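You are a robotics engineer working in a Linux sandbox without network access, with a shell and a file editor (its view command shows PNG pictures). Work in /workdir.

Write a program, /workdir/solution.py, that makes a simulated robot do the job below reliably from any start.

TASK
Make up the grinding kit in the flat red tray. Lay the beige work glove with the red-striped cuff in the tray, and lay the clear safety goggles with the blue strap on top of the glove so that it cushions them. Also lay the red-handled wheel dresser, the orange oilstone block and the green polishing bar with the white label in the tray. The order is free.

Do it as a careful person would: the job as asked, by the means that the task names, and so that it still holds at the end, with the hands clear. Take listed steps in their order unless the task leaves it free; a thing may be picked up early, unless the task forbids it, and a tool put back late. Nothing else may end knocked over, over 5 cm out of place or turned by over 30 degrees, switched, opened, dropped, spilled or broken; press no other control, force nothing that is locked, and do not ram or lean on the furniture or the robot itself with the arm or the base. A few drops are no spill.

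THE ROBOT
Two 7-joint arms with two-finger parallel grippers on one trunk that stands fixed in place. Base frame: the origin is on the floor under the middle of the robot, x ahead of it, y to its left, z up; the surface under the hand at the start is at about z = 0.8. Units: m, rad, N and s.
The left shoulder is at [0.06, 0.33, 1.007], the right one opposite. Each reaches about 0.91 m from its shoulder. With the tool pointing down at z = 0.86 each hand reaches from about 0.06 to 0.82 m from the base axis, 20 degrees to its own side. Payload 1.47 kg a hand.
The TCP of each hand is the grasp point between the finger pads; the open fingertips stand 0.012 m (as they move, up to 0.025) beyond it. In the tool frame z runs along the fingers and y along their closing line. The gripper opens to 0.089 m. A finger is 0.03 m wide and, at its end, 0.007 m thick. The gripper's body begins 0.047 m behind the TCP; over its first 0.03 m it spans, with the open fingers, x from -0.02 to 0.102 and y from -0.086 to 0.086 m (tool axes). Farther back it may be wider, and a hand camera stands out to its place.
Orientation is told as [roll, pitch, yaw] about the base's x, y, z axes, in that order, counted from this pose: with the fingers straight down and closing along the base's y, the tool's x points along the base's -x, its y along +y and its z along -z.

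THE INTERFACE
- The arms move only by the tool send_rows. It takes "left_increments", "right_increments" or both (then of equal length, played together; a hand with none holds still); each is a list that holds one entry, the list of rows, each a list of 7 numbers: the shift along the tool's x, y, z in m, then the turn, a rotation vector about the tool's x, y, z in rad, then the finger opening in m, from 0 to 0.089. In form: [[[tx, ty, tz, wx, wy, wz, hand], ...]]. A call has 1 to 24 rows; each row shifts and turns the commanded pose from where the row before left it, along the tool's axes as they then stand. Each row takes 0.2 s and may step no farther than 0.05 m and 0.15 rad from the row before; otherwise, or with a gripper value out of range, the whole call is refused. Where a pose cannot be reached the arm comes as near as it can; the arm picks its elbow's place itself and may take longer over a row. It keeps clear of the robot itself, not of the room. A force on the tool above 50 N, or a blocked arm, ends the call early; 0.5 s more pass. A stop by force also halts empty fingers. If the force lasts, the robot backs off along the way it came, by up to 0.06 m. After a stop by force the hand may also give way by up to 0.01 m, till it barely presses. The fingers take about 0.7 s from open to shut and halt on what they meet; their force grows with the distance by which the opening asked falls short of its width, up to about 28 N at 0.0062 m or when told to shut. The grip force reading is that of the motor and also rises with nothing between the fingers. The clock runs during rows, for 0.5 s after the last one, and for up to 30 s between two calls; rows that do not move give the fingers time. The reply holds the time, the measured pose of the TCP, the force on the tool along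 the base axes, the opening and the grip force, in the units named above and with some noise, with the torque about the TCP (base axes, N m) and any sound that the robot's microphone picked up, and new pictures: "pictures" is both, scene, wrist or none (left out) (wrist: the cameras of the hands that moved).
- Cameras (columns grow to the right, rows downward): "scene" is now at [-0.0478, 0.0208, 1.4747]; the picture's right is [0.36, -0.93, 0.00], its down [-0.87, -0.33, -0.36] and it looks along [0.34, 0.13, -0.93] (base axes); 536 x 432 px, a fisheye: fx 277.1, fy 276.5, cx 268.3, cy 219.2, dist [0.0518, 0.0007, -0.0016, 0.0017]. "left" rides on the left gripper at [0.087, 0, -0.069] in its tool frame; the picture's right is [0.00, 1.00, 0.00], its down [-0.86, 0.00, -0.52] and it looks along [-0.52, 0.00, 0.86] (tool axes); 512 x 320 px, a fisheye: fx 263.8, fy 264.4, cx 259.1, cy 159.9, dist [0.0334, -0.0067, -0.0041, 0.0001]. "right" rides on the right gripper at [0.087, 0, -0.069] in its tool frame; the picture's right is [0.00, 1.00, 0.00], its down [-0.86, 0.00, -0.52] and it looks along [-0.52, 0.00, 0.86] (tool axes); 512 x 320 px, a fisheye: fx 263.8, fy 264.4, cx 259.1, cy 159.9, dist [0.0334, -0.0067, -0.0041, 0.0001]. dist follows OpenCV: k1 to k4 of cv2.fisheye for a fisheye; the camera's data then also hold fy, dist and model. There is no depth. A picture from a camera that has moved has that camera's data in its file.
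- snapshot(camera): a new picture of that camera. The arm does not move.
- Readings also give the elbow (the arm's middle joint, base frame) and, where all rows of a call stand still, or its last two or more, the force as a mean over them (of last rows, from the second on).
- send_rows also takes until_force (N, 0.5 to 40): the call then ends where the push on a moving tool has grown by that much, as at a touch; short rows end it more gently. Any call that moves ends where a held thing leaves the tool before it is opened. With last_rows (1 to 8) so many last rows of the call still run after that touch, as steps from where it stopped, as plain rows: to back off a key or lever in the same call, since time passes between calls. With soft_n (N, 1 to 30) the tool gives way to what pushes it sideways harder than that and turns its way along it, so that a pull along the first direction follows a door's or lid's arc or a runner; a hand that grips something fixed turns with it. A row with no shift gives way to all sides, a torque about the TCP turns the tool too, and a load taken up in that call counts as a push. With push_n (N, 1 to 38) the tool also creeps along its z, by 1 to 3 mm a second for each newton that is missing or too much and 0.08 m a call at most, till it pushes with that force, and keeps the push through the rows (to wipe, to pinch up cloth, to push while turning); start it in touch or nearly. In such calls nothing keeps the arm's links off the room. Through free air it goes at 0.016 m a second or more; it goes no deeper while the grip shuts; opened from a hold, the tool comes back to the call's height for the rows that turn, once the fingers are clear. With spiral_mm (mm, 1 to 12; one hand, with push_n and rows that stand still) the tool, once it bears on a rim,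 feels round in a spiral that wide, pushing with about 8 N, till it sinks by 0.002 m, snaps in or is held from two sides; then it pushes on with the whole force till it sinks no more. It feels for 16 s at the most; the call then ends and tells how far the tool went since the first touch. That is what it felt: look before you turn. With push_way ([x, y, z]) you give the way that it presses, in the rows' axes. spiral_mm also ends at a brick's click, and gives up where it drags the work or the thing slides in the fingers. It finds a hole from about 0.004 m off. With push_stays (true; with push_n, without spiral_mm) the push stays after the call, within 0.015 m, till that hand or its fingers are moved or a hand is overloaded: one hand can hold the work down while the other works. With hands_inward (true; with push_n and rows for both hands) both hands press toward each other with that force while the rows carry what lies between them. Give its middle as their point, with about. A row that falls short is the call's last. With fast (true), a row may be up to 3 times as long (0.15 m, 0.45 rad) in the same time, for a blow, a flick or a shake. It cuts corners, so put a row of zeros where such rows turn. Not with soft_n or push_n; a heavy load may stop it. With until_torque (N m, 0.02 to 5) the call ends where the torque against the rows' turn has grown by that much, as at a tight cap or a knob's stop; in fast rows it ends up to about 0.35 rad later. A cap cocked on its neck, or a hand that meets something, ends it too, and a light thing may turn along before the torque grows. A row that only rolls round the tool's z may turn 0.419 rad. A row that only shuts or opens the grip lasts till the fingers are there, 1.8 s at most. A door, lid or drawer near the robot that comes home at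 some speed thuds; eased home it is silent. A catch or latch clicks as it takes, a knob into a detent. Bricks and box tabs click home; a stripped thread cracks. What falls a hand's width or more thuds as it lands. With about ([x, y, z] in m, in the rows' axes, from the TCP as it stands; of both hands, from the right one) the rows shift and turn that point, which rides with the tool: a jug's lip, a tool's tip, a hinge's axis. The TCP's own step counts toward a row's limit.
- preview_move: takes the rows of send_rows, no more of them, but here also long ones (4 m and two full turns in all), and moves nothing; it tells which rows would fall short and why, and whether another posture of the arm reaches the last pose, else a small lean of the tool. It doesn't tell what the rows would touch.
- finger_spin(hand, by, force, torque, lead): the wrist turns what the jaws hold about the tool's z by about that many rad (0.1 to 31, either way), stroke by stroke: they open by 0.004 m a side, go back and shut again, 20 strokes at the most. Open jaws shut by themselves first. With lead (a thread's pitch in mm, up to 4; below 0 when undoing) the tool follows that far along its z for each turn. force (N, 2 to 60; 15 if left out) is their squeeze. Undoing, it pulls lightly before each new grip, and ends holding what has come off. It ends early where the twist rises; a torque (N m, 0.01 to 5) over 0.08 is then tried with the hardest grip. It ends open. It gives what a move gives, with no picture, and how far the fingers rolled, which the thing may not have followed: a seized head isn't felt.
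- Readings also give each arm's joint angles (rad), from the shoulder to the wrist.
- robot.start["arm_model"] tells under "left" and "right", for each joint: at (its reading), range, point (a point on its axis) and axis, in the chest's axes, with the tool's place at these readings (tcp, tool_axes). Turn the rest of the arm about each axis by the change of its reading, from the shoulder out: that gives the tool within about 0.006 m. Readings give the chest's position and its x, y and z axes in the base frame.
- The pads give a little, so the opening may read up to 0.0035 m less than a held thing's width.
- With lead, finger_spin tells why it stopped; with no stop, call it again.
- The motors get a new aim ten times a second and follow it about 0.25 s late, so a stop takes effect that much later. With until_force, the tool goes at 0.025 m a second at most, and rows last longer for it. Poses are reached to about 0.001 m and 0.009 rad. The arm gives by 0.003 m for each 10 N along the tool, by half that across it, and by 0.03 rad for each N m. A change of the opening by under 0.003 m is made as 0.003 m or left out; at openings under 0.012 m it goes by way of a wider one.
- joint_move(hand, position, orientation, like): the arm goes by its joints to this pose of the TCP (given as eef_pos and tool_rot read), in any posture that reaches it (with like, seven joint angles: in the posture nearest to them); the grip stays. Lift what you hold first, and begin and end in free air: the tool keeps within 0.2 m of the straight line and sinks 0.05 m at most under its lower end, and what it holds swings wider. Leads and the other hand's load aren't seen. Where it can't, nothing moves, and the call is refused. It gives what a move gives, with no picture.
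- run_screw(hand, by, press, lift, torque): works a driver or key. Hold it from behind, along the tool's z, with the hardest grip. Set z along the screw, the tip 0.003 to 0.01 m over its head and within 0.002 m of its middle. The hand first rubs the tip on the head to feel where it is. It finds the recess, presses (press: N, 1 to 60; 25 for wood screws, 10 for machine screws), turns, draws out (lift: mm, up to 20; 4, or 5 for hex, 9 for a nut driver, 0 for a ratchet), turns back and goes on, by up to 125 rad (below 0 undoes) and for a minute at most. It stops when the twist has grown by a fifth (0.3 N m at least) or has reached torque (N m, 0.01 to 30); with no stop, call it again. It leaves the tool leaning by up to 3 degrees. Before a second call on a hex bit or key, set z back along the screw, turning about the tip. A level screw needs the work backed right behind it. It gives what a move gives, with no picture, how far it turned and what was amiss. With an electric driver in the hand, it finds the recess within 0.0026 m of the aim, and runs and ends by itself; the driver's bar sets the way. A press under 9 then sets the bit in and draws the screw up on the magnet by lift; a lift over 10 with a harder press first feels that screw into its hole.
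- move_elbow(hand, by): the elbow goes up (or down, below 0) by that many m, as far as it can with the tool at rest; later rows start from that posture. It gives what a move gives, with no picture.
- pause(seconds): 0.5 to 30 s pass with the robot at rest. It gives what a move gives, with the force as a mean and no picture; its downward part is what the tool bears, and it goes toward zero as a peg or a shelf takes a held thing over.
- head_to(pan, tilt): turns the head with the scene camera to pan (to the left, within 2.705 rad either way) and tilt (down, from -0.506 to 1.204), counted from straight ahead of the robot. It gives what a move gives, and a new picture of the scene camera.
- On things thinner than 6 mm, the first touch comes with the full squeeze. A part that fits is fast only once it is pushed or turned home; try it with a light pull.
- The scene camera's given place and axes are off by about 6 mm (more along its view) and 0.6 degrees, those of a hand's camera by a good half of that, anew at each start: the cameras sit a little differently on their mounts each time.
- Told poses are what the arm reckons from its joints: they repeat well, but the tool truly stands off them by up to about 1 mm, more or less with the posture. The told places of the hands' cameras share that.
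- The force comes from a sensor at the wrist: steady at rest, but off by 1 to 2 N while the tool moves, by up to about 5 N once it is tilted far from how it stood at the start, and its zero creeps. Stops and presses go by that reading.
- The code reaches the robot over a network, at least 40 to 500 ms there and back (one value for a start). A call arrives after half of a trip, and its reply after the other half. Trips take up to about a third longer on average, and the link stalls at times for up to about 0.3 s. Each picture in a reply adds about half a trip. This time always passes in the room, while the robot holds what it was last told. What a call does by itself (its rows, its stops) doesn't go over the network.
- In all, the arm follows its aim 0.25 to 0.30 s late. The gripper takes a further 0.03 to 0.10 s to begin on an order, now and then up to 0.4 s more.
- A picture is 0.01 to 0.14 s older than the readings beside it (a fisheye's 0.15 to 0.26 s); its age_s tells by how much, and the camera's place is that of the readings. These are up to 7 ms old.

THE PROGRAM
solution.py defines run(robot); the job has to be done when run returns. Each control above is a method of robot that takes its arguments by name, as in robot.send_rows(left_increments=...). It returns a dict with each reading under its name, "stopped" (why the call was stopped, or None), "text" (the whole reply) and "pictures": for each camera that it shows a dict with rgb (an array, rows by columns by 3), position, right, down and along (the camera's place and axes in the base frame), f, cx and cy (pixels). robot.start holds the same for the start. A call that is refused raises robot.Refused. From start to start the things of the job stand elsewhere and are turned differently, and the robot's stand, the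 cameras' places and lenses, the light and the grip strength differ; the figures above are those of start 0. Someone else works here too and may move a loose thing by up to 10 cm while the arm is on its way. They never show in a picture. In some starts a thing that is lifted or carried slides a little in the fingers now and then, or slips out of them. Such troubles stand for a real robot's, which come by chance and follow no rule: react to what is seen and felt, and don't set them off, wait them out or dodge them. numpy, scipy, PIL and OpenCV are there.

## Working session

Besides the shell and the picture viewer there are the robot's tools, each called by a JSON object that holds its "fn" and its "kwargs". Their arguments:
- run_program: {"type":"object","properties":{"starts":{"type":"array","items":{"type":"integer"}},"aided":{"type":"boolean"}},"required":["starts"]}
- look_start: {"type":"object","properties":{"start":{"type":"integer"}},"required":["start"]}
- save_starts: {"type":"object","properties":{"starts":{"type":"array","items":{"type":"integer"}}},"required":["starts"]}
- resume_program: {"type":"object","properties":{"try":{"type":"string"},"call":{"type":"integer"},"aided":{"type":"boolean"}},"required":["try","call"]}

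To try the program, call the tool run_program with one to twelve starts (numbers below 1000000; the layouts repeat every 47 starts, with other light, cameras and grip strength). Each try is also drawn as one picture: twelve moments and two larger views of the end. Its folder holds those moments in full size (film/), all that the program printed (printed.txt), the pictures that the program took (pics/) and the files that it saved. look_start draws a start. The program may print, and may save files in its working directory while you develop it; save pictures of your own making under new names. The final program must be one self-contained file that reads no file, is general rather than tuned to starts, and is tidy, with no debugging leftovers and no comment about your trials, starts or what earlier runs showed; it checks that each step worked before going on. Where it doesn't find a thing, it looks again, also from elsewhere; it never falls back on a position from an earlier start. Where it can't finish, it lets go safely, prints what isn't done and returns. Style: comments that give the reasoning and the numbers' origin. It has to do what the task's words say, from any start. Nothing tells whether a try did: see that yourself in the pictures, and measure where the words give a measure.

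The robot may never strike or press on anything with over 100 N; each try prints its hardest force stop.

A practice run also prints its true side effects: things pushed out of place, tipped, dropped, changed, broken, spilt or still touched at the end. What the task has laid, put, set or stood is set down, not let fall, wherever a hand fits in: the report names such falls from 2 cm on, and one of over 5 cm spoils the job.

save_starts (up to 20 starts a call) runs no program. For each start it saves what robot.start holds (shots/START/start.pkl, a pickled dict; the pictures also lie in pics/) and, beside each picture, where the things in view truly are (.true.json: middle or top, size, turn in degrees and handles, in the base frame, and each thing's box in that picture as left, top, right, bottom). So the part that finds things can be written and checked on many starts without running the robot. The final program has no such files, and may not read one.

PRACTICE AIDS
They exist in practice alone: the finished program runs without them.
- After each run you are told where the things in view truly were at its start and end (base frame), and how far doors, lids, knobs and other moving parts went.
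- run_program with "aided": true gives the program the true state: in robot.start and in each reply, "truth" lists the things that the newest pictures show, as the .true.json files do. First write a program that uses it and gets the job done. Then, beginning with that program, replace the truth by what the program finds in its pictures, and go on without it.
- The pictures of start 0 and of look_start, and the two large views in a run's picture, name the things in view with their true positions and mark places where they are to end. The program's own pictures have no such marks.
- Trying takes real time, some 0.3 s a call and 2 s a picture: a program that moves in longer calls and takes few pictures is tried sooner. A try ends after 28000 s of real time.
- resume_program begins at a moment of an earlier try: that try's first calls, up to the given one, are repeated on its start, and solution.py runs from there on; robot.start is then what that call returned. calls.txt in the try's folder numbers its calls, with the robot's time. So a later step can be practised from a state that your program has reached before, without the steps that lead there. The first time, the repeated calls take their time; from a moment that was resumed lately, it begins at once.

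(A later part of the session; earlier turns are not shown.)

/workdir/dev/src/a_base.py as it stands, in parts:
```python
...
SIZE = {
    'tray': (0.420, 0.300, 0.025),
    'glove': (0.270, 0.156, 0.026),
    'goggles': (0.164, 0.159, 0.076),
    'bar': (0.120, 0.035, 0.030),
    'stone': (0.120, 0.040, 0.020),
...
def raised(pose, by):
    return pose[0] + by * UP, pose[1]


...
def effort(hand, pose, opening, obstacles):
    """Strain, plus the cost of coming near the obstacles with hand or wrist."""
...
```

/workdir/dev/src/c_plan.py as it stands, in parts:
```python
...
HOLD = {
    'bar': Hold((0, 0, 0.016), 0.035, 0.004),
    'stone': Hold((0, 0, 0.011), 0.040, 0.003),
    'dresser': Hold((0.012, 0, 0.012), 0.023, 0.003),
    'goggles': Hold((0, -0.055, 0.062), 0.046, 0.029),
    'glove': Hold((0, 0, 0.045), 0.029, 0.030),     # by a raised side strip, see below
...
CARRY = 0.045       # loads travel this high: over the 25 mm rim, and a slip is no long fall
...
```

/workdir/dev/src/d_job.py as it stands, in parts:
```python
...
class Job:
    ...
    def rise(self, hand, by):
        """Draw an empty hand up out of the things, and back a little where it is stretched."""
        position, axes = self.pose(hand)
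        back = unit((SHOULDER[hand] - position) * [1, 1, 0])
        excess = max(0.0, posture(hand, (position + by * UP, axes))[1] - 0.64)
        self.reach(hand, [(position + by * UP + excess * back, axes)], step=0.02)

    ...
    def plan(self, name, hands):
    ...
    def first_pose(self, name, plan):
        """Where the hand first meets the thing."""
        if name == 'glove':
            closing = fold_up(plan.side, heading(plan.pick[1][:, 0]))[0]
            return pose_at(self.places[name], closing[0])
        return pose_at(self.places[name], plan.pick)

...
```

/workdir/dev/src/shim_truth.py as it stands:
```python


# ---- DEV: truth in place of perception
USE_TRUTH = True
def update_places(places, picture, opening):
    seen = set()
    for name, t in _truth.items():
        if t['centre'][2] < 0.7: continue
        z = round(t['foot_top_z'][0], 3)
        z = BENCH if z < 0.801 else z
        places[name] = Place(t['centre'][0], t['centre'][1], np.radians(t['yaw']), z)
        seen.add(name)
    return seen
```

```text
 20   44.4 l haul<carry<move_glove        n4   p [0.4991, 0.366, 1.0069] r [0.06, 0.15, -2.3] F [0, 0, 0] w 0.0290 q [0.4, 1.0, 0.8] 
 21   48.0 l haul<carry<move_glove        n3  u3.0 p [0.5312, 0.3048, 1.0066] r [0.13, 0.15, -2.39] F [0, 0, 0] w 0.0290 q [0.4, 1.0, 0.8] 
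 22   52.4 l haul<carry<move_glove        n4  u3.0 p [0.574, 0.2234, 1.0059] r [0.21, 0.14, -2.5] F [0, 0, 0] w 0.0290 q [0.4, 0.9, 0.8] 
 23   56.9 l haul<carry<move_glove        n4  u3.0 p [0.6167, 0.1419, 1.0054] r [0.29, 0.14, -2.61] F [0, 0, 0] w 0.0290 q [0.5, 0.8, 0.7] 
 24   61.4 l haul<carry<move_glove        n4  u3.0 p [0.6594, 0.0604, 1.0048] r [0.38, 0.14, -2.72] F [0, 0, 0] w 0.0290 q [0.5, 0.8, 0.6] 
 25   65.0 l haul<carry<move_glove        n3  u3.0 p [0.6915, -0.0008, 1.0044] r [0.44, 0.13, -2.81] F [0, 0, 0] w 0.0290 q [0.6, 0.9, 0.6] 
 26   68.7 l haul<carry<move_glove        n4  u3.0 p [0.7236, -0.0619, 1.004] r [0.5, 0.13, -2.89] F [0, 0, 0] w 0.0290 q [0.6, 1.0, 0.5] 
 27   76.4 l haul<move_glove<put          n16 u6.0 p [0.7059, 0.0385, 0.8941] r [0.5, 0.13, -2.89] F [0, 0, 0] w 0.0290 q [0.6, 0.7, 0.2] 
 28   79.0 l lower<move_glove<put         n9  u3.0 p [0.7044, 0.0467, 0.8539] r [0.5, 0.13, -2.89] F [0, 0, 0] w 0.0290 q [0.5, 0.6, 0.1] 
 29   80.0 l set_fingers<move_glove<put   n1   p [0.7044, 0.0467, 0.8539] r [0.5, 0.13, -2.89] F [0, 0, 0] w 0.0600 q [0.5, 0.6, 0.1] 
 30   81.6 l reach<move_glove<put         n4   p [0.6941, 0.0665, 0.893] r [0.5, 0.13, -2.89] F [0, 0, 0] w 0.0600 q [0.5, 0.7, 0.1] 
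 31   83.0 l reach<smooth<move_glove      n3   p [0.7096, 0.0014, 0.902] r [0.5, 0.13, -2.89] F [0, 0, 0] w 0.0000 q [0.6, 0.7, 0.3] 
 32   85.6 l lower<smooth<move_glove      n9  u3.0 p [0.7096, 0.0014, 0.8619] r [0.5, 0.13, -2.89] F [0, 0, 0] w 0.0000 q [0.6, 0.6, 0.2] 
 33   89.2 l smooth<move_glove<put        n14 u6.0 p [0.6979, 0.0674, 0.862] r [0.5, 0.13, -2.89] F [0, 0, 0] w 0.0000 q [0.5, 0.6, 0.1] 
 34   90.6 l reach<rise<smooth            n3   p [0.6979, 0.0674, 0.902] r [0.5, 0.13, -2.89] F [0, 0, 0] w 0.0000 q [0.5, 0.7, 0.1] 
 35   93.4 l reach<travel<view            n10  p [0.6707, 0.039, 1.1217] r [0.3, 0.27, -2.85] F [0, 0, 0] w 0.0890 q [0.6, 1.1, 0.7] 
 36   93.8 PICTURE left look<view<inspect glove(0.715 -0.001 9 z0.802-0.802 t0) goggles(0.768 0.412 74 z0.800-0.800 t0) dresser(0.532 -0.340 11 z0.800-0.800 t0) stone(0.7
    PLAN bar left cost 0.0 open 0.065 pick [0. 0. 0.] hold [0. 0. 0.] at [0.    0.    0.029] spot [-0.144  0.036  4.712] side 0 target 0.528 -0.042 -80 (0.4s)
 37   96.6 l reach<travel<view            n10  p [0.6905, 0.1894, 0.9613] r [-0.02, 0.1, 2.69] F [0, 0, 0] w 0.0890 q [0.6, 1.2, -0.2] 
 38   97.0 PICTURE left look<view<inspect glove(0.715 -0.001 9 z0.802-0.802 t0) goggles(0.768 0.412 74 z0.800-0.800 t0) dresser(0.532 -0.340 11 z0.800-0.800 t0) stone(0.7
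    PLAN bar left cost 0.0 open 0.065 pick [0. 0. 0.] hold [0. 0. 0.] at [0.    0.    0.029] spot [-0.144  0.036  4.712] side 0 target 0.528 -0.042 -80 (0.4s)
 39   98.8 l reach<travel<approach        n5   p [0.685, 0.196, 0.879] r [-0.0, 0.0, 2.69] F [0, 0, 0] w 0.0650 q [0.6, 1.1, -0.2] 
 40   99.2 PICTURE left look<approach<approach glove(0.715 -0.001 9 z0.802-0.802 t0) goggles(0.768 0.412 74 z0.800-0.800 t0) dresser(0.532 -0.340 11 z0.800-0.800 t0) ston
 41  102.0 l lower<grip<move_thing        n10 u3.0 p [0.685, 0.196, 0.829] r [-0.0, 0.0, 2.69] F [0, 0, 0] w 0.0650 q [0.6, 1.0, -0.2] 
 42  103.0 l set_fingers<grip<move_thing  n1   p [0.685, 0.196, 0.829] r [-0.0, 0.0, 2.69] F [0, 0, 0] w 0.0350 q [0.6, 1.0, -0.2] 
 43  104.6 l haul<move_thing<put          n4   p [0.685, 0.196, 0.874] r [-0.0, 0.0, 2.69] F [0, 0, 0] w 0.0350 q [0.6, 1.1, -0.2] 
 44  108.0 l haul<carry<move_thing        n4  u3.0 p [0.6523, 0.1465, 0.8741] r [-0.0, 0.0, 2.49] F [0, 0, 0] w 0.0350 q [0.6, 1.1, -0.3] 
 45  112.1 l haul<carry<move_thing        n4  u3.0 p [0.6065, 0.0772, 0.874] r [-0.0, 0.0, 2.22] F [0, 0, 0] w 0.0350 q [0.5, 1.0, -0.5] 
 46  116.2 l haul<carry<move_thing        n4  u3.0 p [0.5606, 0.008, 0.874] r [-0.0, 0.0, 1.94] F [0, 0, 0] w 0.0350 q [0.5, 1.0, -0.6] 
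 47  119.6 l haul<carry<move_thing        n4  u3.0 p [0.528, -0.0416, 0.874] r [-0.0, 0.0, 1.75] F [0, 0, 0] w 0.0350 q [0.5, 1.0, -0.7] 
 48  122.4 l lower<move_thing<put         n10 u3.0 p [0.5279, -0.0416, 0.8271] r [-0.0, 0.0, 1.75] F [0, 0, 0] w 0.0350 q [0.5, 0.9, -0.7] 
 49  123.4 l set_fingers<move_thing<put   n1   p [0.5279, -0.0416, 0.8271] r [-0.0, 0.0, 1.75] F [0, 0, 0] w 0.0490 q [0.5, 0.9, -0.7] 
 50  124.8 l reach<rise<move_thing        n3   p [0.5279, -0.0416, 0.8821] r [-0.0, 0.0, 1.75] F [0, 0, 0] w 0.0490 q [0.5, 1.0, -0.7] 
 51  127.8 l reach<travel<view            n11  p [0.5883, -0.0885, 1.1205] r [-0.31, 0.26, 1.7] F [0, 0, 0] w 0.0890 q [0.6, 1.1, -0.7] 
 52  128.2 PICTURE left look<view<inspect glove(0.715 -0.001 9 z0.802-0.802 t0) goggles(0.768 0.412 74 z0.800-0.800 t0) dresser(0.532 -0.340 11 z0.800-0.800 t0) stone(0.7
    PLAN stone right cost 0.1 open 0.070 pick [0.15 0.   3.14] hold [0.15 0.   3.14] at [ 0.003 -0.     0.03 ] spot [ 0.048 -0.09   3.142] side 0 target 0.739 -0.132 -170
 53  131.2 l park<view<inspect            n0   p [0.17, 0.62, 1.12] r [0.0, 0.0, -1.93] F [0, 0, 0] w 0.0890 q [0.4, 1.6, 0.0] 
 54  136.8 r reach<travel<view            n24  p [0.7398, -0.3253, 0.9631] r [-0.03, 0.19, 2.97] F [0, 0, 0] w 0.0890 q [0.6, 1.1, -0.2] 
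 55  138.0 r reach<travel<view            n2   p [0.7646, -0.3125, 0.9563] r [-0.03, 0.2, 3.02] F [0, 0, 0] w 0.0890 q [0.6, 1.1, -0.1] 
 56  138.4 PICTURE right look<view<inspect glove(0.715 -0.001 9 z0.802-0.802 t0) goggles(0.768 0.412 74 z0.800-0.800 t0) dresser(0.532 -0.340 11 z0.800-0.800 t0) stone(0.
    PLAN stone right cost 0.1 open 0.070 pick [0.15 0.   3.14] hold [0.15 0.   3.14] at [ 0.003 -0.     0.03 ] spot [ 0.048 -0.09   3.142] side 0 target 0.739 -0.132 -170
 57  140.2 r reach<travel<approach        n5   p [0.7692, -0.3087, 0.8695] r [-0.0, 0.15, 3.02] F [0, 0, 0] w 0.0700 q [0.6, 1.0, -0.2] 
 58  140.6 PICTURE right look<approach<approach glove(0.715 -0.001 9 z0.802-0.802 t0) goggles(0.768 0.412 74 z0.800-0.800 t0) dresser(0.532 -0.340 11 z0.800-0.800 t0) sto
 59  143.0 r lower<grip<move_thing        n8  u3.0 p [0.7692, -0.3087, 0.8296] r [-0.0, 0.15, 3.02] F [0, 0, 0] w 0.0700 q [0.6, 0.9, -0.2] 
 60  144.0 r set_fingers<grip<move_thing  n1   p [0.7692, -0.3087, 0.8296] r [-0.0, 0.15, 3.02] F [0, 0, 0] w 0.0400 q [0.6, 0.9, -0.2] 
 61  145.6 r haul<move_thing<put          n4   p [0.7692, -0.3087, 0.8746] r [-0.0, 0.15, 3.02] F [0, 0, 0] w 0.0400 q [0.6, 1.0, -0.2] 
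 62  149.0 r haul<carry<move_thing        n3  u3.0 p [0.7582, -0.25, 0.8746] r [-0.0, 0.15, 3.12] F [0, 0, 0] w 0.0400 q [0.6, 1.0, -0.2] 
 63  153.4 r haul<carry<move_thing        n3  u3.0 p [0.7417, -0.1621, 0.8745] r [-0.0, 0.15, -3.02] F [0, 0, 0] w 0.0400 q [0.6, 1.0, -0.1] 
 64  154.6 r haul<carry<move_thing        n2   p [0.7361, -0.1328, 0.8746] r [-0.0, 0.15, -2.97] F [0, 0, 0] w 0.0400 q [0.6, 1.0, -0.1] 
 65  157.4 r lower<move_thing<put         n10 u3.0 p [0.7361, -0.1328, 0.8275] r [-0.0, 0.15, -2.97] F [0, 0, 0] w 0.0400 q [0.6, 0.9, -0.1] 
 66  158.4 r set_fingers<move_thing<put   n1   p [0.7361, -0.1328, 0.8275] r [-0.0, 0.15, -2.97] F [0, 0, 0] w 0.0540 q [0.6, 0.9, -0.1] 
 67  159.8 r reach<rise<move_thing        n3   p [0.7361, -0.1328, 0.8725] r [-0.0, 0.15, -2.97] F [0, 0, 0] w 0.0540 q [0.6, 1.0, -0.1] 
 68  163.0 r reach<travel<view            n12  p [0.6626, -0.0861, 1.1328] r [-0.1, 0.39, -2.99] F [0, 0, 0] w 0.0890 q [0.6, 1.1, -0.2] 
 69  163.4 PICTURE right look<view<inspect glove(0.715 -0.001 9 z0.802-0.802 t0) goggles(0.768 0.412 74 z0.800-0.800 t0) dresser(0.532 -0.340 11 z0.800-0.800 t0) stone(0.
    PLAN dresser right cost 0.0 open 0.053 pick [0. 0. 0.] hold [0. 0. 0.] at [0.012 0.    0.029] spot [-0.108 -0.09   0.   ] side 0 target 0.585 -0.159 9 (0.1s)
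 70  166.8 r reach<travel<view            n13  p [0.5535, -0.3358, 0.9563] r [-0.0, 0.0, -2.95] F [0, 0, 0] w 0.0890 q [0.5, 1.1, 0.2] 
 71  167.2 PICTURE right look<view<inspect glove(0.715 -0.001 9 z0.802-0.802 t0) goggles(0.768 0.412 74 z0.800-0.800 t0) dresser(0.532 -0.340 11 z0.800-0.800 t0) stone(0.
    PLAN dresser right cost 0.0 open 0.053 pick [0. 0. 0.] hold [0. 0. 0.] at [0.012 0.    0.029] spot [-0.108 -0.09   0.   ] side 0 target 0.585 -0.159 9 (0.1s)
 72  169.0 r reach<travel<approach        n5   p [0.5438, -0.3378, 0.8717] r [-0.0, 0.0, -2.95] F [0, 0, 0] w 0.0530 q [0.4, 0.8, 0.2] 
 73  169.4 PICTURE right look<approach<approach glove(0.715 -0.001 9 z0.802-0.802 t0) goggles(0.768 0.412 74 z0.800-0.800 t0) dresser(0.532 -0.340 11 z0.800-0.800 t0) sto
 74  172.0 r lower<grip<move_thing        n9  u3.0 p [0.5438, -0.3377, 0.8286] r [-0.0, 0.0, -2.95] F [0, 0, 0] w 0.0530 q [0.4, 0.7, 0.2] 
 75  173.0 r set_fingers<grip<move_thing  n1   p [0.5438, -0.3377, 0.8286] r [-0.0, 0.0, -2.95] F [0, 0, 0] w 0.0230 q [0.4, 0.7, 0.2] 
 76  174.6 r haul<move_thing<put          n4   p [0.5438, -0.3377, 0.8736] r [-0.0, 0.0, -2.95] F [0, 0, 0] w 0.0230 q [0.4, 0.9, 0.2] 
 77  176.0 r haul<carry<move_thing        n3   p [0.5593, -0.2851, 0.8736] r [-0.0, 0.0, -2.95] F [0, 0, 0] w 0.0230 q [0.4, 0.9, 0.1] 
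 78  179.9 r haul<carry<move_thing        n3  u3.0 p [0.5816, -0.2099, 0.8737] r [-0.0, 0.0, -2.96] F [0, 0, 0] w 0.0230 q [0.5, 0.9, -0.0] 
 79  183.1 r haul<carry<move_thing        n3  u3.0 p [0.5971, -0.1573, 0.8736] r [-0.0, 0.0, -2.97] F [0, 0, 0] w 0.0230 q [0.5, 1.0, -0.1] 
 80  185.9 r lower<move_thing<put         n10 u3.0 p [0.5971, -0.1573, 0.8266] r [-0.0, 0.0, -2.97] F [0, 0, 0] w 0.0230 q [0.5, 0.8, -0.1] 
 81  186.9 r set_fingers<move_thing<put   n1   p [0.5971, -0.1573, 0.8266] r [-0.0, 0.0, -2.97] F [0, 0, 0] w 0.0370 q [0.5, 0.8, -0.1] 
 82  188.3 r reach<rise<move_thing        n3   p [0.5971, -0.1573, 0.8746] r [-0.0, 0.0, -2.97] F [0, 0, 0] w 0.0370 q [0.5, 1.0, -0.1] 
 83  191.5 r reach<travel<view            n12  p [0.6625, -0.0861, 1.1328] r [-0.1, 0.39, -2.99] F [0, 0, 0] w 0.0890 q [0.6, 1.1, -0.2] 
 84  191.9 PICTURE right look<view<inspect glove(0.715 -0.001 9 z0.802-0.802 t0) goggles(0.768 0.412 74 z0.800-0.800 t0) dresser(0.585 -0.159 9 z0.802-0.802 t0) stone(0.7
    PLAN goggles left cost 3.4 open 0.076 pick [0.45 0.15 0.  ] hold [0.45 0.08 0.  ] at [ 0.001 -0.055  0.059] spot [ 0.    -0.     4.712] side 0 target 0.715 -0.001 -80
 85  194.9 r park<view<inspect            n0   p [0.17, -0.62, 1.12] r [0.0, 0.0, 1.93] F [0, 0, 0] w 0.0890 q [0.4, 1.6, 0.0] 
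 86  200.5 l reach<travel<view            n24  p [0.6997, 0.4523, 1.0186] r [0.27, 0.09, -1.77] F [0, 0, 0] w 0.0890 q [0.6, 1.0, 1.1] 
 87  201.7 l reach<travel<view            n2   p [0.7227, 0.4451, 1.0142] r [0.29, 0.09, -1.76] F [0, 0, 0] w 0.0890 q [0.6, 1.0, 1.2] 
 88  202.1 PICTURE left look<view<inspect glove(0.715 -0.001 9 z0.802-0.802 t0) goggles(0.768 0.412 74 z0.800-0.800 t0) dresser(0.585 -0.159 9 z0.802-0.802 t0) stone(0.73
    PLAN goggles left cost 3.4 open 0.076 pick [0.45 0.15 0.  ] hold [0.45 0.08 0.  ] at [ 0.001 -0.055  0.059] spot [ 0.    -0.     4.712] side 0 target 0.715 -0.001 -80
    ROUTE cost 1114697.3 [0.723 0.445 1.014] -> [0.821 0.397 0.957]
 89  204.3 l reach<travel<approach        n7   p [0.8211, 0.3971, 0.9572] r [0.17, 0.44, -1.78] F [0, 0, 0] w 0.0760 q [0.6, 1.3, 1.4] 
 90  204.7 PICTURE left look<approach<approach glove(0.715 -0.001 9 z0.802-0.802 t0) goggles(0.768 0.412 74 z0.800-0.800 t0) dresser(0.585 -0.159 9 z0.802-0.802 t0) stone
 91  209.5 l lower<grip<move_thing        n20 u3.0 p [0.8211, 0.3972, 0.8612] r [0.17, 0.44, -1.78] F [0, 0, 0] w 0.0760 q [0.6, 1.0, 1.5] 
 92  210.5 l set_fingers<grip<move_thing  n1   p [0.8211, 0.3972, 0.8612] r [0.17, 0.44, -1.78] F [0, 0, 0] w 0.0460 q [0.6, 1.0, 1.5] 
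 93  212.1 l haul<move_thing<put          n4   p [0.8211, 0.3972, 0.9062] r [0.17, 0.44, -1.78] F [0, 0, 0] w 0.0460 q [0.6, 1.1, 1.5] 
 94  213.5 l haul<carry<move_thing        n3   p [0.8077, 0.3632, 0.906] r [0.16, 0.44, -2.0] F [0, 0, 0] w 0.0460 q [0.6, 0.9, 1.4] 
 95  214.9 l haul<carry<move_thing        n3   p [0.7877, 0.312, 0.9058] r [0.15, 0.45, -2.35] F [0, 0, 0] w 0.0460 q [0.6, 0.7, 1.1] 
 96  216.3 l haul<carry<move_thing        n3   p [0.7675, 0.261, 0.9055] r [0.14, 0.45, -2.69] F [0, 0, 0] w 0.0460 q [0.5, 0.5, 0.7] 
 97  217.7 l haul<carry<move_thing        n3   p [0.7475, 0.2099, 0.9053] r [0.13, 0.45, -3.03] F [0, 0, 0] w 0.0460 q [0.5, 0.5, 0.3] 
 98  221.4 l haul<carry<move_thing        n4  u3.0 p [0.7208, 0.1418, 0.905] r [0.11, 0.45, 2.8] F [0, 0, 0] w 0.0460 q [0.5, 0.5, -0.3] 
 99  224.4 l haul<carry<move_thing        n3  u3.0 p [0.7006, 0.0908, 0.9047] r [0.1, 0.45, 2.46] F [0, 0, 0] w 0.0460 q [0.5, 0.6, -0.7] 
100  227.4 l haul<carry<move_thing        n3  u3.0 p [0.6806, 0.0396, 0.9044] r [0.09, 0.45, 2.12] F [0, 0, 0] w 0.0460 q [0.6, 0.8, -1.0] 
101  230.4 l haul<carry<move_thing        n3  u3.0 p [0.6605, -0.0114, 0.9042] r [0.08, 0.45, 1.78] F [0, 0, 0] w 0.0460 q [0.6, 1.0, -1.2] 
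102  231.4 l haul<carry<move_thing        n1  u3.0 p [0.6605, -0.0114, 0.9042] r [0.08, 0.45, 1.78] F [0, 0, 0] w 0.0460 q [0.6, 1.0, -1.2] 
103  233.2 l lower<move_thing<put         n5  u3.0 p [0.6605, -0.0115, 0.8832] r [0.08, 0.45, 1.78] F [0, 0, 0] w 0.0460 q [0.6, 0.9, -1.3] 
104  234.2 l set_fingers<move_thing<put   n1   p [0.6605, -0.0115, 0.8832] r [0.08, 0.45, 1.78] F [0, 0, 0] w 0.0600 q [0.6, 0.9, -1.3] 
105  236.2 l reach<rise<move_thing        n6   p [0.6605, -0.0115, 0.9842] r [0.08, 0.45, 1.78] F [0, 0, 0] w 0.0600 q [0.6, 1.2, -1.1] 
106  238.6 l reach<travel<view            n8   p [0.5919, -0.0877, 1.1217] r [-0.3, 0.27, 1.74] F [0, 0, 0] w 0.0890 q [0.6, 1.1, -0.7] 
107  239.0 PICTURE left look<view<inspect glove(0.715 -0.001 9 z0.802-0.802 t0) goggles(0.715 -0.001 -80 z0.828-0.828 t0) dresser(0.585 -0.159 9 z0.802-0.802 t0) stone(0.
108  242.0 l park<go<<module>             n0   p [0.17, 0.62, 1.12] r [0.0, 0.0, -1.93] F [0, 0, 0] w 0.0890 q [0.4, 1.6, 0.0] 

== 1 ([], np.float64(242.02963730139453), 108) cpu 4
```

```bash
cd /workdir; cat > dev/ed.py <<'E'
class Ed:
    def __init__(s,n): s.p=f'/workdir/dev/src/{n}.py'; s.s=open(s.p).read()
    def rep(s,a,b):
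        assert s.s.count(a)==1,(a,s.s.count(a)); s.s=s.s.replace(a,b); return s
    def cut(s,a,b,new):
        i=s.s.index(a); j=s.s.index(b,i); s.s=s.s[:i]+new+s.s[j:]; return s
    def __enter__(s): return s
    def __exit__(s,t,*a):
        if t is None: open(s.p,'w').write(s.s)
E
cat > dev/build.sh <<'E'
cd /workdir/dev/src
case $1 in
 truth) cat a_base.py c_plan.py d_job.py shim.py shim_truth.py $2 > ../../solution.py;;
 log) cat a_base.py b_see.py c_plan.py d_job.py shim.py $2 > ../../solution.py;;
 final) cat a_base.py b_see.py c_plan.py d_job.py > ../../solution.py;;
esac
python3 -m py_compile ../../solution.py && wc -l ../../solution.py
E
PYTHONPATH=dev python3 - <<'E'
from ed import Ed
with Ed('c_plan') as e:
    e.rep('''def grip_pose(hold''','''def hover_height(name):
    """How far over its grip a hand has its fingertips 18 mm clear of the thing."""
    return SIZE[name][2] + 0.018 - (0.004 if name == 'glove' else HOLD[name].floor)


def grip_pose(hold''')
    e.rep("effort(hand, raised(poses, CARRY), opening, obstacles))","effort(hand, raised(poses, hover_height(name)), opening, obstacles))")
    e.rep("costs = (plan.cost + effort(plan.hand, raised(poses, 0.02), plan.opening, obstacles)",
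          "costs = (plan.cost + effort(plan.hand, raised(poses, 0.04), plan.opening, obstacles)")
with Ed('d_job') as e:
    e.rep("raised(self.first_pose(name, plan), SIZE[name][2] + 0.02), plan.opening)","raised(self.first_pose(name, plan), hover_height(name)), plan.opening)")
    e.rep("self.rise(hand, SIZE[name][2] + 0.025)","self.rise(hand, hover_height(name))")
E
(ulimit -v 3000000; timeout 550 python3 -u dev/mock.py q $(seq 0 19) | cut -c1-200)
```

```text
== 0 ([], np.float64(273.0448099319199), 116) cpu 4
== 1 ([], np.float64(239.56622117269953), 108) cpu 4
== 2 ([], np.float64(241.38527548281328), 107) cpu 4
== 3 ([], np.float64(244.68063880773065), 109) cpu 4
== 4 ([], np.float64(255.11917545264114), 112) cpu 4
== 5 ([], np.float64(250.04747867785483), 109) cpu 4
== 6 ([], np.float64(257.7328295703992), 110) cpu 3
== 7 ([], np.float64(255.3995777174366), 110) cpu 3
== 8 ([], np.float64(238.69867121446958), 108) cpu 4
== 9 ([], np.float64(249.24369136644435), 111) cpu 4
== 10 ([], np.float64(241.07727041939575), 108) cpu 4
== 11 ([], np.float64(260.53472608050015), 113) cpu 4
== 12 ([], np.float64(259.76718322653704), 113) cpu 4
== 13 ([], np.float64(253.3346668900083), 114) cpu 4
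    BAD posture 0.6501437628178338 1.3804961169293304 -1.254607091307462 |  35   86.6 l smooth<move_glove<put        n14 u6.0 p [0.747,
== 14 ([], np.float64(245.91809745545993), 108) cpu 4
== 15 ([], np.float64(267.6578696682028), 115) cpu 4
== 16 ([], np.float64(237.38448116595626), 107) cpu 4
== 17 ([], np.float64(241.61105574544374), 110) cpu 4
== 18 ([], np.float64(257.33509680130305), 113) cpu 4
== 19 ([], np.float64(253.89196296699262), 109) cpu 4
```

```bash
cd /workdir; ls; ls dev dev/src; cat dev/src/a_base.py
```

```text
dev
pics
runs
shots
solution.py
start0
dev:
base.py
build.sh
cam.py
e1.py
e2.py
e3.py
e4.py
e5.py
e6.py
e7.py
e8.py
e9.py
ed.py
g1.py
last.sh
lay.py
list.py
mock.py
mont.py
pr.sh
src
t2.py
t_plan.py
v
xsec.py

dev/src:
a_base.py
c_plan.py
d_job.py
shim.py
shim_truth.py
"""Make up the grinding kit in the red tray.

The head camera finds the things roughly and the hand cameras measure them from
close by, by fitting a small coloured model of each to the pictures.  A planner
shares the tray out and picks grips that the arms reach without touching
anything else.  Each thing is carried low, set down by touch and looked at
again; what is not where it belongs is done anew.

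Units are m, rad and N.  Sizes were measured in hand-camera pictures and by touch.
"""
import itertools
from collections import namedtuple

import cv2
import numpy as np
from scipy.spatial.transform import Rotation

# ------------------------------------------------------------------ the things

BENCH = 0.800                       # height of the bench top
TRAY_FLOOR = BENCH + 0.002
TRAY_ROOM = np.array([0.204, 0.144])    # half the tray's inner length and width

# Length (a thing's own u axis), width (v) and height.  The glove's fingers and
# the dresser's head point along +u; the goggles' lens faces -v.
SIZE = {
    'tray': (0.420, 0.300, 0.025),
    'glove': (0.270, 0.156, 0.026),
    'goggles': (0.164, 0.159, 0.076),
    'bar': (0.120, 0.035, 0.030),
    'stone': (0.120, 0.040, 0.020),
    'dresser': (0.150, 0.036, 0.023),
    'can': (0.062, 0.062, 0.240),   # not part of the job, only to be kept clear of
}
TOOLS = ('bar', 'stone', 'dresser')
# The glove needs the most room to be laid down, and the tall goggles would be
# in the hands' way, so they come last.
ORDER = ('glove',) + TOOLS + ('goggles',)

# Where a thing is: its middle, the heading of its u axis, the height of its foot.
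Place = namedtuple('Place', 'x y yaw z')


class Setback(Exception):
    """A step did not work out; the thing has to be looked for and tried again."""


# -------------------------------------------------------------------- geometry

EX, EY, UP = np.eye(3)


def rot(axis, angle):
    """Rotation matrices about a unit axis; angle may be an array."""
    k = np.cross(np.eye(3), axis)
    angle = np.asarray(angle, float)[..., None, None]
    return np.eye(3) + np.sin(angle) * k + (1 - np.cos(angle)) * (k @ k)


def unit(v):
    return v / (np.linalg.norm(v, axis=-1, keepdims=True) + 1e-12)


def wrap(angle):
    return (angle + np.pi) % (2 * np.pi) - np.pi


def heading(v):
    return np.arctan2(v[..., 1], v[..., 0])


def to_base(place, points):
    """Points given in a thing's own axes, in the base frame."""
    return np.asarray(points) @ rot(UP, place.yaw).T + [place.x, place.y, place.z]


def to_own(place, points):
    return (np.asarray(points) - [place.x, place.y, place.z]) @ rot(UP, place.yaw)


def pose_at(place, pose):
    """A tool pose (position, axes) given in a thing's own axes, in the base frame."""
    return to_base(place, pose[0]), rot(UP, place.yaw) @ pose[1]


def place_on(under, spot):
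    """The place that a spot (a Place in the axes of the thing under it) stands for."""
    x, y, z = to_base(under, [spot.x, spot.y, spot.z])
    return Place(x, y, wrap(under.yaw + spot.yaw), z)


def raised(pose, by):
    return pose[0] + by * UP, pose[1]


def apart(a, b):
    """About how far the parts of a hand-sized thing move from place a to place b."""
    return np.hypot(a.x - b.x, a.y - b.y) + 0.06 * abs(wrap(a.yaw - b.yaw))


def outline(name, step=0.015):
    """Points round a thing's foot, in its own axes."""
    a, b = np.array(SIZE[name][:2]) / 2
    us, vs = (np.linspace(-h, h, int(2 * h / step) + 2) for h in (a, b))
    return np.array([(u, s * b, 0) for u in us for s in (-1, 1)]
                    + [(s * a, v, 0) for v in vs[1:-1] for s in (-1, 1)])


def blocks(places, leave_out=()):
    """The things as upright blocks: rows of x, y, yaw, half length, half width, top."""
    rows = []
    for name, place in places.items():
        if name in leave_out:
            continue
        length, width, height = SIZE[name]
        if name == 'tray':          # four walls, 6 mm thick
            parts = [(s * 0.207, 0, 0.003, width / 2, height) for s in (-1, 1)]
            parts += [(0, s * 0.147, length / 2, 0.003, height) for s in (-1, 1)]
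        elif name == 'goggles':     # the tall frame, and the lower strap behind it
            parts = [(0, -0.038, length / 2, 0.042, height), (0, 0.04, 0.078, 0.04, 0.05)]
        elif name == 'can':         # widened: it is seen less exactly, and topples easily
            parts = [(0, 0, length / 2 + 0.005, width / 2 + 0.005, height + 0.01)]
        else:
            parts = [(0, 0, length / 2, width / 2, height)]
        for u, v, half_u, half_v, top in parts:
            x, y, z = to_base(place, [u, v, top])
            rows.append((x, y, place.yaw, half_u, half_v, z))
    return rows


def clearance(points, obstacles):
    """Least distance from each set of points (..., n, 3) to the blocks; below 0 inside."""
    least = np.full(points.shape[:-2], 1.0)
    for x, y, yaw, half_u, half_v, top in obstacles:
        dx, dy, c, s = points[..., 0] - x, points[..., 1] - y, np.cos(yaw), np.sin(yaw)
        beyond = np.stack([abs(dx * c + dy * s) - half_u, abs(dy * c - dx * s) - half_v,
                           points[..., 2] - top])
        distance = np.sqrt((np.maximum(beyond, 0) ** 2).sum(0)) + np.minimum(beyond.max(0), 0)
        least = np.minimum(least, distance.min(-1))
    return least


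# ---------------------------------------------------------------- arm and hand

HANDS = ('left', 'right')
SHOULDER = {'left': np.array([0.06, 0.33, 1.007]), 'right': np.array([0.06, -0.33, 1.007])}
# From robot.start['arm_model']: the two long links, the kink between the forearm's
# line and its joint axis, and the TCP's place along and off the last joint's axis.
UPPER_ARM, FOREARM, FOREARM_KINK, HAND_LENGTH, WRIST_OFFSET = 0.298, 0.351, 0.222, 0.247, 0.076
WIDEST = 0.089
CAMERA = np.array([0.087, 0.0, -0.069])     # the hand camera, in tool axes
ZERO_TURN = np.diag([-1.0, 1.0, -1.0])      # the tool's axes at roll = pitch = yaw = 0
NEVER = 1e6                                 # the cost of what cannot be done


def tool_axes(towards, pitch=0.0, roll=0.0):
    """Fingers down and the camera side heading `towards`; pitch lifts that side."""
    return rot(UP, towards) @ rot(EX, roll) @ rot(EY, -np.asarray(pitch)) @ np.diag([1.0, -1, -1])


def overhang(opening):
    """How far the fingertips stand beyond the TCP: they swing on links 55 mm long."""
    return np.sqrt(0.055 ** 2 - (opening / 2 - 0.009) ** 2) - 0.0293


def finger_points(opening):
    """Points on the two fingers, in tool axes; the first twelve are the tips."""
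    profile = [(0, 0), (0.007, 0), (0.011, 0.008), (0.012, 0.022), (0.012, 0.035),
               (0.024, 0.048), (0.040, 0.060)]      # outwards from the pad, back from the tip
    return np.array([(x, side * (opening / 2 + out), overhang(opening) - back)
                     for out, back in profile for side in (-1, 1) for x in (-0.015, 0, 0.015)])


def hand_points(opening):
    """Points on the whole hand.  The body is as told, and narrows with the opening."""
    half = max(0.05, opening / 2 + 0.042)
    ys = np.linspace(-half, half, 5)
    body = [(x, y, -0.047) for x in np.linspace(-0.02, 0.102, 5) for y in ys]
    body += [(x, y, z) for z in (-0.08, -0.13) for x in (-0.04, 0.035, 0.11) for y in ys]
    body += [(0.05 * np.cos(a), 0.05 * np.sin(a), z)
             for z in (-0.18, -0.23) for a in np.arange(8) * np.pi / 4]
    return np.vstack([finger_points(opening), body])


def carried(points, pose):
    """Points in tool axes, in the base frame for each of many poses."""
    return points @ np.swapaxes(pose[1], -1, -2) + pose[0][..., None, :]


def posture(hand, pose):
    """The elbow-up arm for tool poses: its wrist, its reach, the wrist's bend and twist.

    The wrist joint sits off the tool's axis, on the forearm's side, so wrist and
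    forearm are found in turns.  The twist is 0 with the camera facing outwards.
    """
    position, axes = pose
    along = axes[..., 2]
    forearm = unit((position - SHOULDER[hand]) * [1, 1, 0])
    bend = np.ones(position.shape[:-1])
    for _ in range(4):
        # The arm passes a straight wrist without flipping it, by moving its elbow.
        side = forearm + 1.5 * np.maximum(0.5 - bend, 0)[..., None] * UP
        outwards = unit(side - (side * along).sum(-1, keepdims=True) * along)
        wrist = position - HAND_LENGTH * along - WRIST_OFFSET * outwards
        line = wrist - SHOULDER[hand]
        reach = np.linalg.norm(line, axis=-1)
        cosine = (FOREARM ** 2 + reach ** 2 - UPPER_ARM ** 2) / (2 * FOREARM * reach)
        slope = np.arcsin(line[..., 2] / reach) - np.arccos(np.clip(cosine, -1, 1)) - FOREARM_KINK
        forearm = (np.cos(slope)[..., None] * unit(line * [1, 1, 0])
                   + np.sin(slope)[..., None] * UP)
        bend = np.arctan2((forearm * outwards).sum(-1), (forearm * along).sum(-1))
    twist = np.arctan2((outwards * axes[..., 1]).sum(-1), (outwards * axes[..., 0]).sum(-1))
    return wrist, reach, bend, twist


def penalty(value, easy, limit):
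    """0 on the easy side, growing to 2 at the limit, and beyond that NEVER and more."""
    share = np.maximum((value - easy) / (limit - easy), 0)
    return np.where(share > 1, NEVER * share, 2 * share ** 2)


def strain(hand, pose):
    """What tool poses cost the arm.

    It is stretched out at 0.649 m; a straight wrist is a singularity; the last
    joint ends at 3.05 rad.  Near each of these the elbow would swing about.
    """
    _, reach, bend, twist = posture(hand, pose)
    across = -np.sign(SHOULDER[hand][1]) * pose[0][..., 1]      # towards the other arm
    return (penalty(reach, 0.60, 0.642) + penalty(reach, 0.26, 0.17)
            + 4 * penalty(bend, 0.6, -0.25) + penalty(abs(twist), 2.1, 2.75)
            + 2 * penalty(across, 0.1, 0.42))


def crowding(gap):
    """What a gap costs: the things' places are known to about 3 mm."""
    return 2 * penalty(gap, 0.022, 0.003)


def effort(hand, pose, opening, obstacles):
    """Strain, plus the cost of coming near the obstacles with hand or wrist."""
    pose = np.broadcast_arrays(pose[0], pose[1][..., 0])[0], pose[1]
    points = carried(hand_points(opening), pose)
    wrist = posture(hand, pose)[0][..., None, :]
    gap = np.minimum(clearance(points, obstacles), clearance(wrist, obstacles) - 0.07)
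    too_low = points[..., 18:, 2].min(-1) < BENCH + 0.006      # all but the fingers' ends
    return strain(hand, pose) + crowding(gap) + NEVER * too_low


def between(a, b, shares, turn=None):
    """Poses at shares (0 to 1) of the way from a to b, turning by `turn` about the upright."""
    if turn is None:
        turn = wrap(heading(b[1][:, 0]) - heading(a[1][:, 0]))
    rest = Rotation.from_matrix(a[1].T @ rot(UP, -turn) @ b[1]).as_rotvec()
    axes = rot(UP, turn * shares) @ a[1] @ rot(unit(rest), np.linalg.norm(rest) * shares)
    return a[0] + shares[:, None] * (b[0] - a[0]), axes


def route(hand, start, goal, opening, obstacles, load=None):
    """The cheapest of a family of ways from start to goal: a list of poses, and its cost.

    The ways rise by more or less, bow towards the shoulder (a far hand cannot turn
    freely) or away from it, and do their turning early or late.
    load: points on what the hand holds, measured from the TCP at the start.
    """
    swing = wrap(heading(goal[0] - SHOULDER[hand]) - heading(start[0] - SHOULDER[hand]))
    # Of the two ways round, take the one that does not pass the last joint's end.
    turn = swing + posture(hand, goal)[3] - posture(hand, start)[3]
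    turn += wrap(heading(goal[1][:, 0]) - heading(start[1][:, 0]) - turn)
    shares = np.linspace(0, 1, 25)
    timings = (shares, np.clip(1.6 * shares - 0.6, 0, 1), np.clip(1.6 * shares, 0, 1))
    inwards = unit((SHOULDER[hand] - (start[0] + goal[0]) / 2) * [1, 1, 0])
    best, best_cost = None, np.inf
    for rise, bow, timing in itertools.product((0, 0.02, 0.045, 0.09, 0.16),
                                               (0, 0.05, -0.07, 0.1, 0.17), timings):
        cost = (20 if load is None else 100) * rise + 10 * abs(bow) + 0.2 * (timing is not shares)
        if cost >= best_cost:
            continue
        positions = between(start, goal, shares)[0] + np.outer(bow * np.sin(np.pi * shares), inwards)
        positions[:, 2] = np.maximum(positions[:, 2], min(start[0][2], goal[0][2]) + rise)
        way = positions, between(start, goal, timing, turn)[1]
        costs = effort(hand, way, opening, obstacles)
        if load is not None:
            gap = clearance(carried(load, (positions, rot(UP, turn * timing))), obstacles)
            costs += penalty(gap, 0.012, 0.003)
        cost += costs.max() + costs.mean()
        if cost < best_cost:
            best, best_cost = way, cost
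    # One pose for every 30 mm, or for every 0.12 rad, describes the way well enough.
    count = max(np.linalg.norm(np.diff(best[0], axis=0), axis=1).sum() / 0.03, abs(turn) / 0.12, 1)
    keep = np.unique(np.linspace(0, 24, int(np.ceil(count)) + 1).round().astype(int))
    return list(zip(best[0][keep], best[1][keep])) + [goal], best_cost


def lookout(hand, target, axes, distance, obstacles):
    """A pose near the given axes from which the hand camera sees the target.

    The target lies 27 degrees off the tool's axis: near the picture's middle and
    clear of the fingers.  Leaning the hand outwards brings far targets in reach.
    """
    sight = CAMERA + distance * np.array([-0.454, 0, 0.891])
    sideways = np.cross(unit((target - SHOULDER[hand]) * [1, 1, 0]), UP)
    leans, turns = np.array(list(itertools.product(np.arange(-0.4, 0.95, 0.1),
                                                   np.arange(-3, 3.1, 0.5)))).T
    options = rot(sideways, leans) @ rot(UP, turns) @ axes
    poses = target - options @ sight, options
    steepness = np.arccos(-(options @ unit(sight - CAMERA))[:, 2])
    costs = (effort(hand, poses, WIDEST, obstacles) + 2 * abs(leans) + abs(turns)
             + penalty(steepness, 0.5, 1.1) + penalty(poses[0][:, 2], BENCH + 0.1, BENCH + 0.06))
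    best = costs.argmin()
    return poses[0][best], poses[1][best]
```

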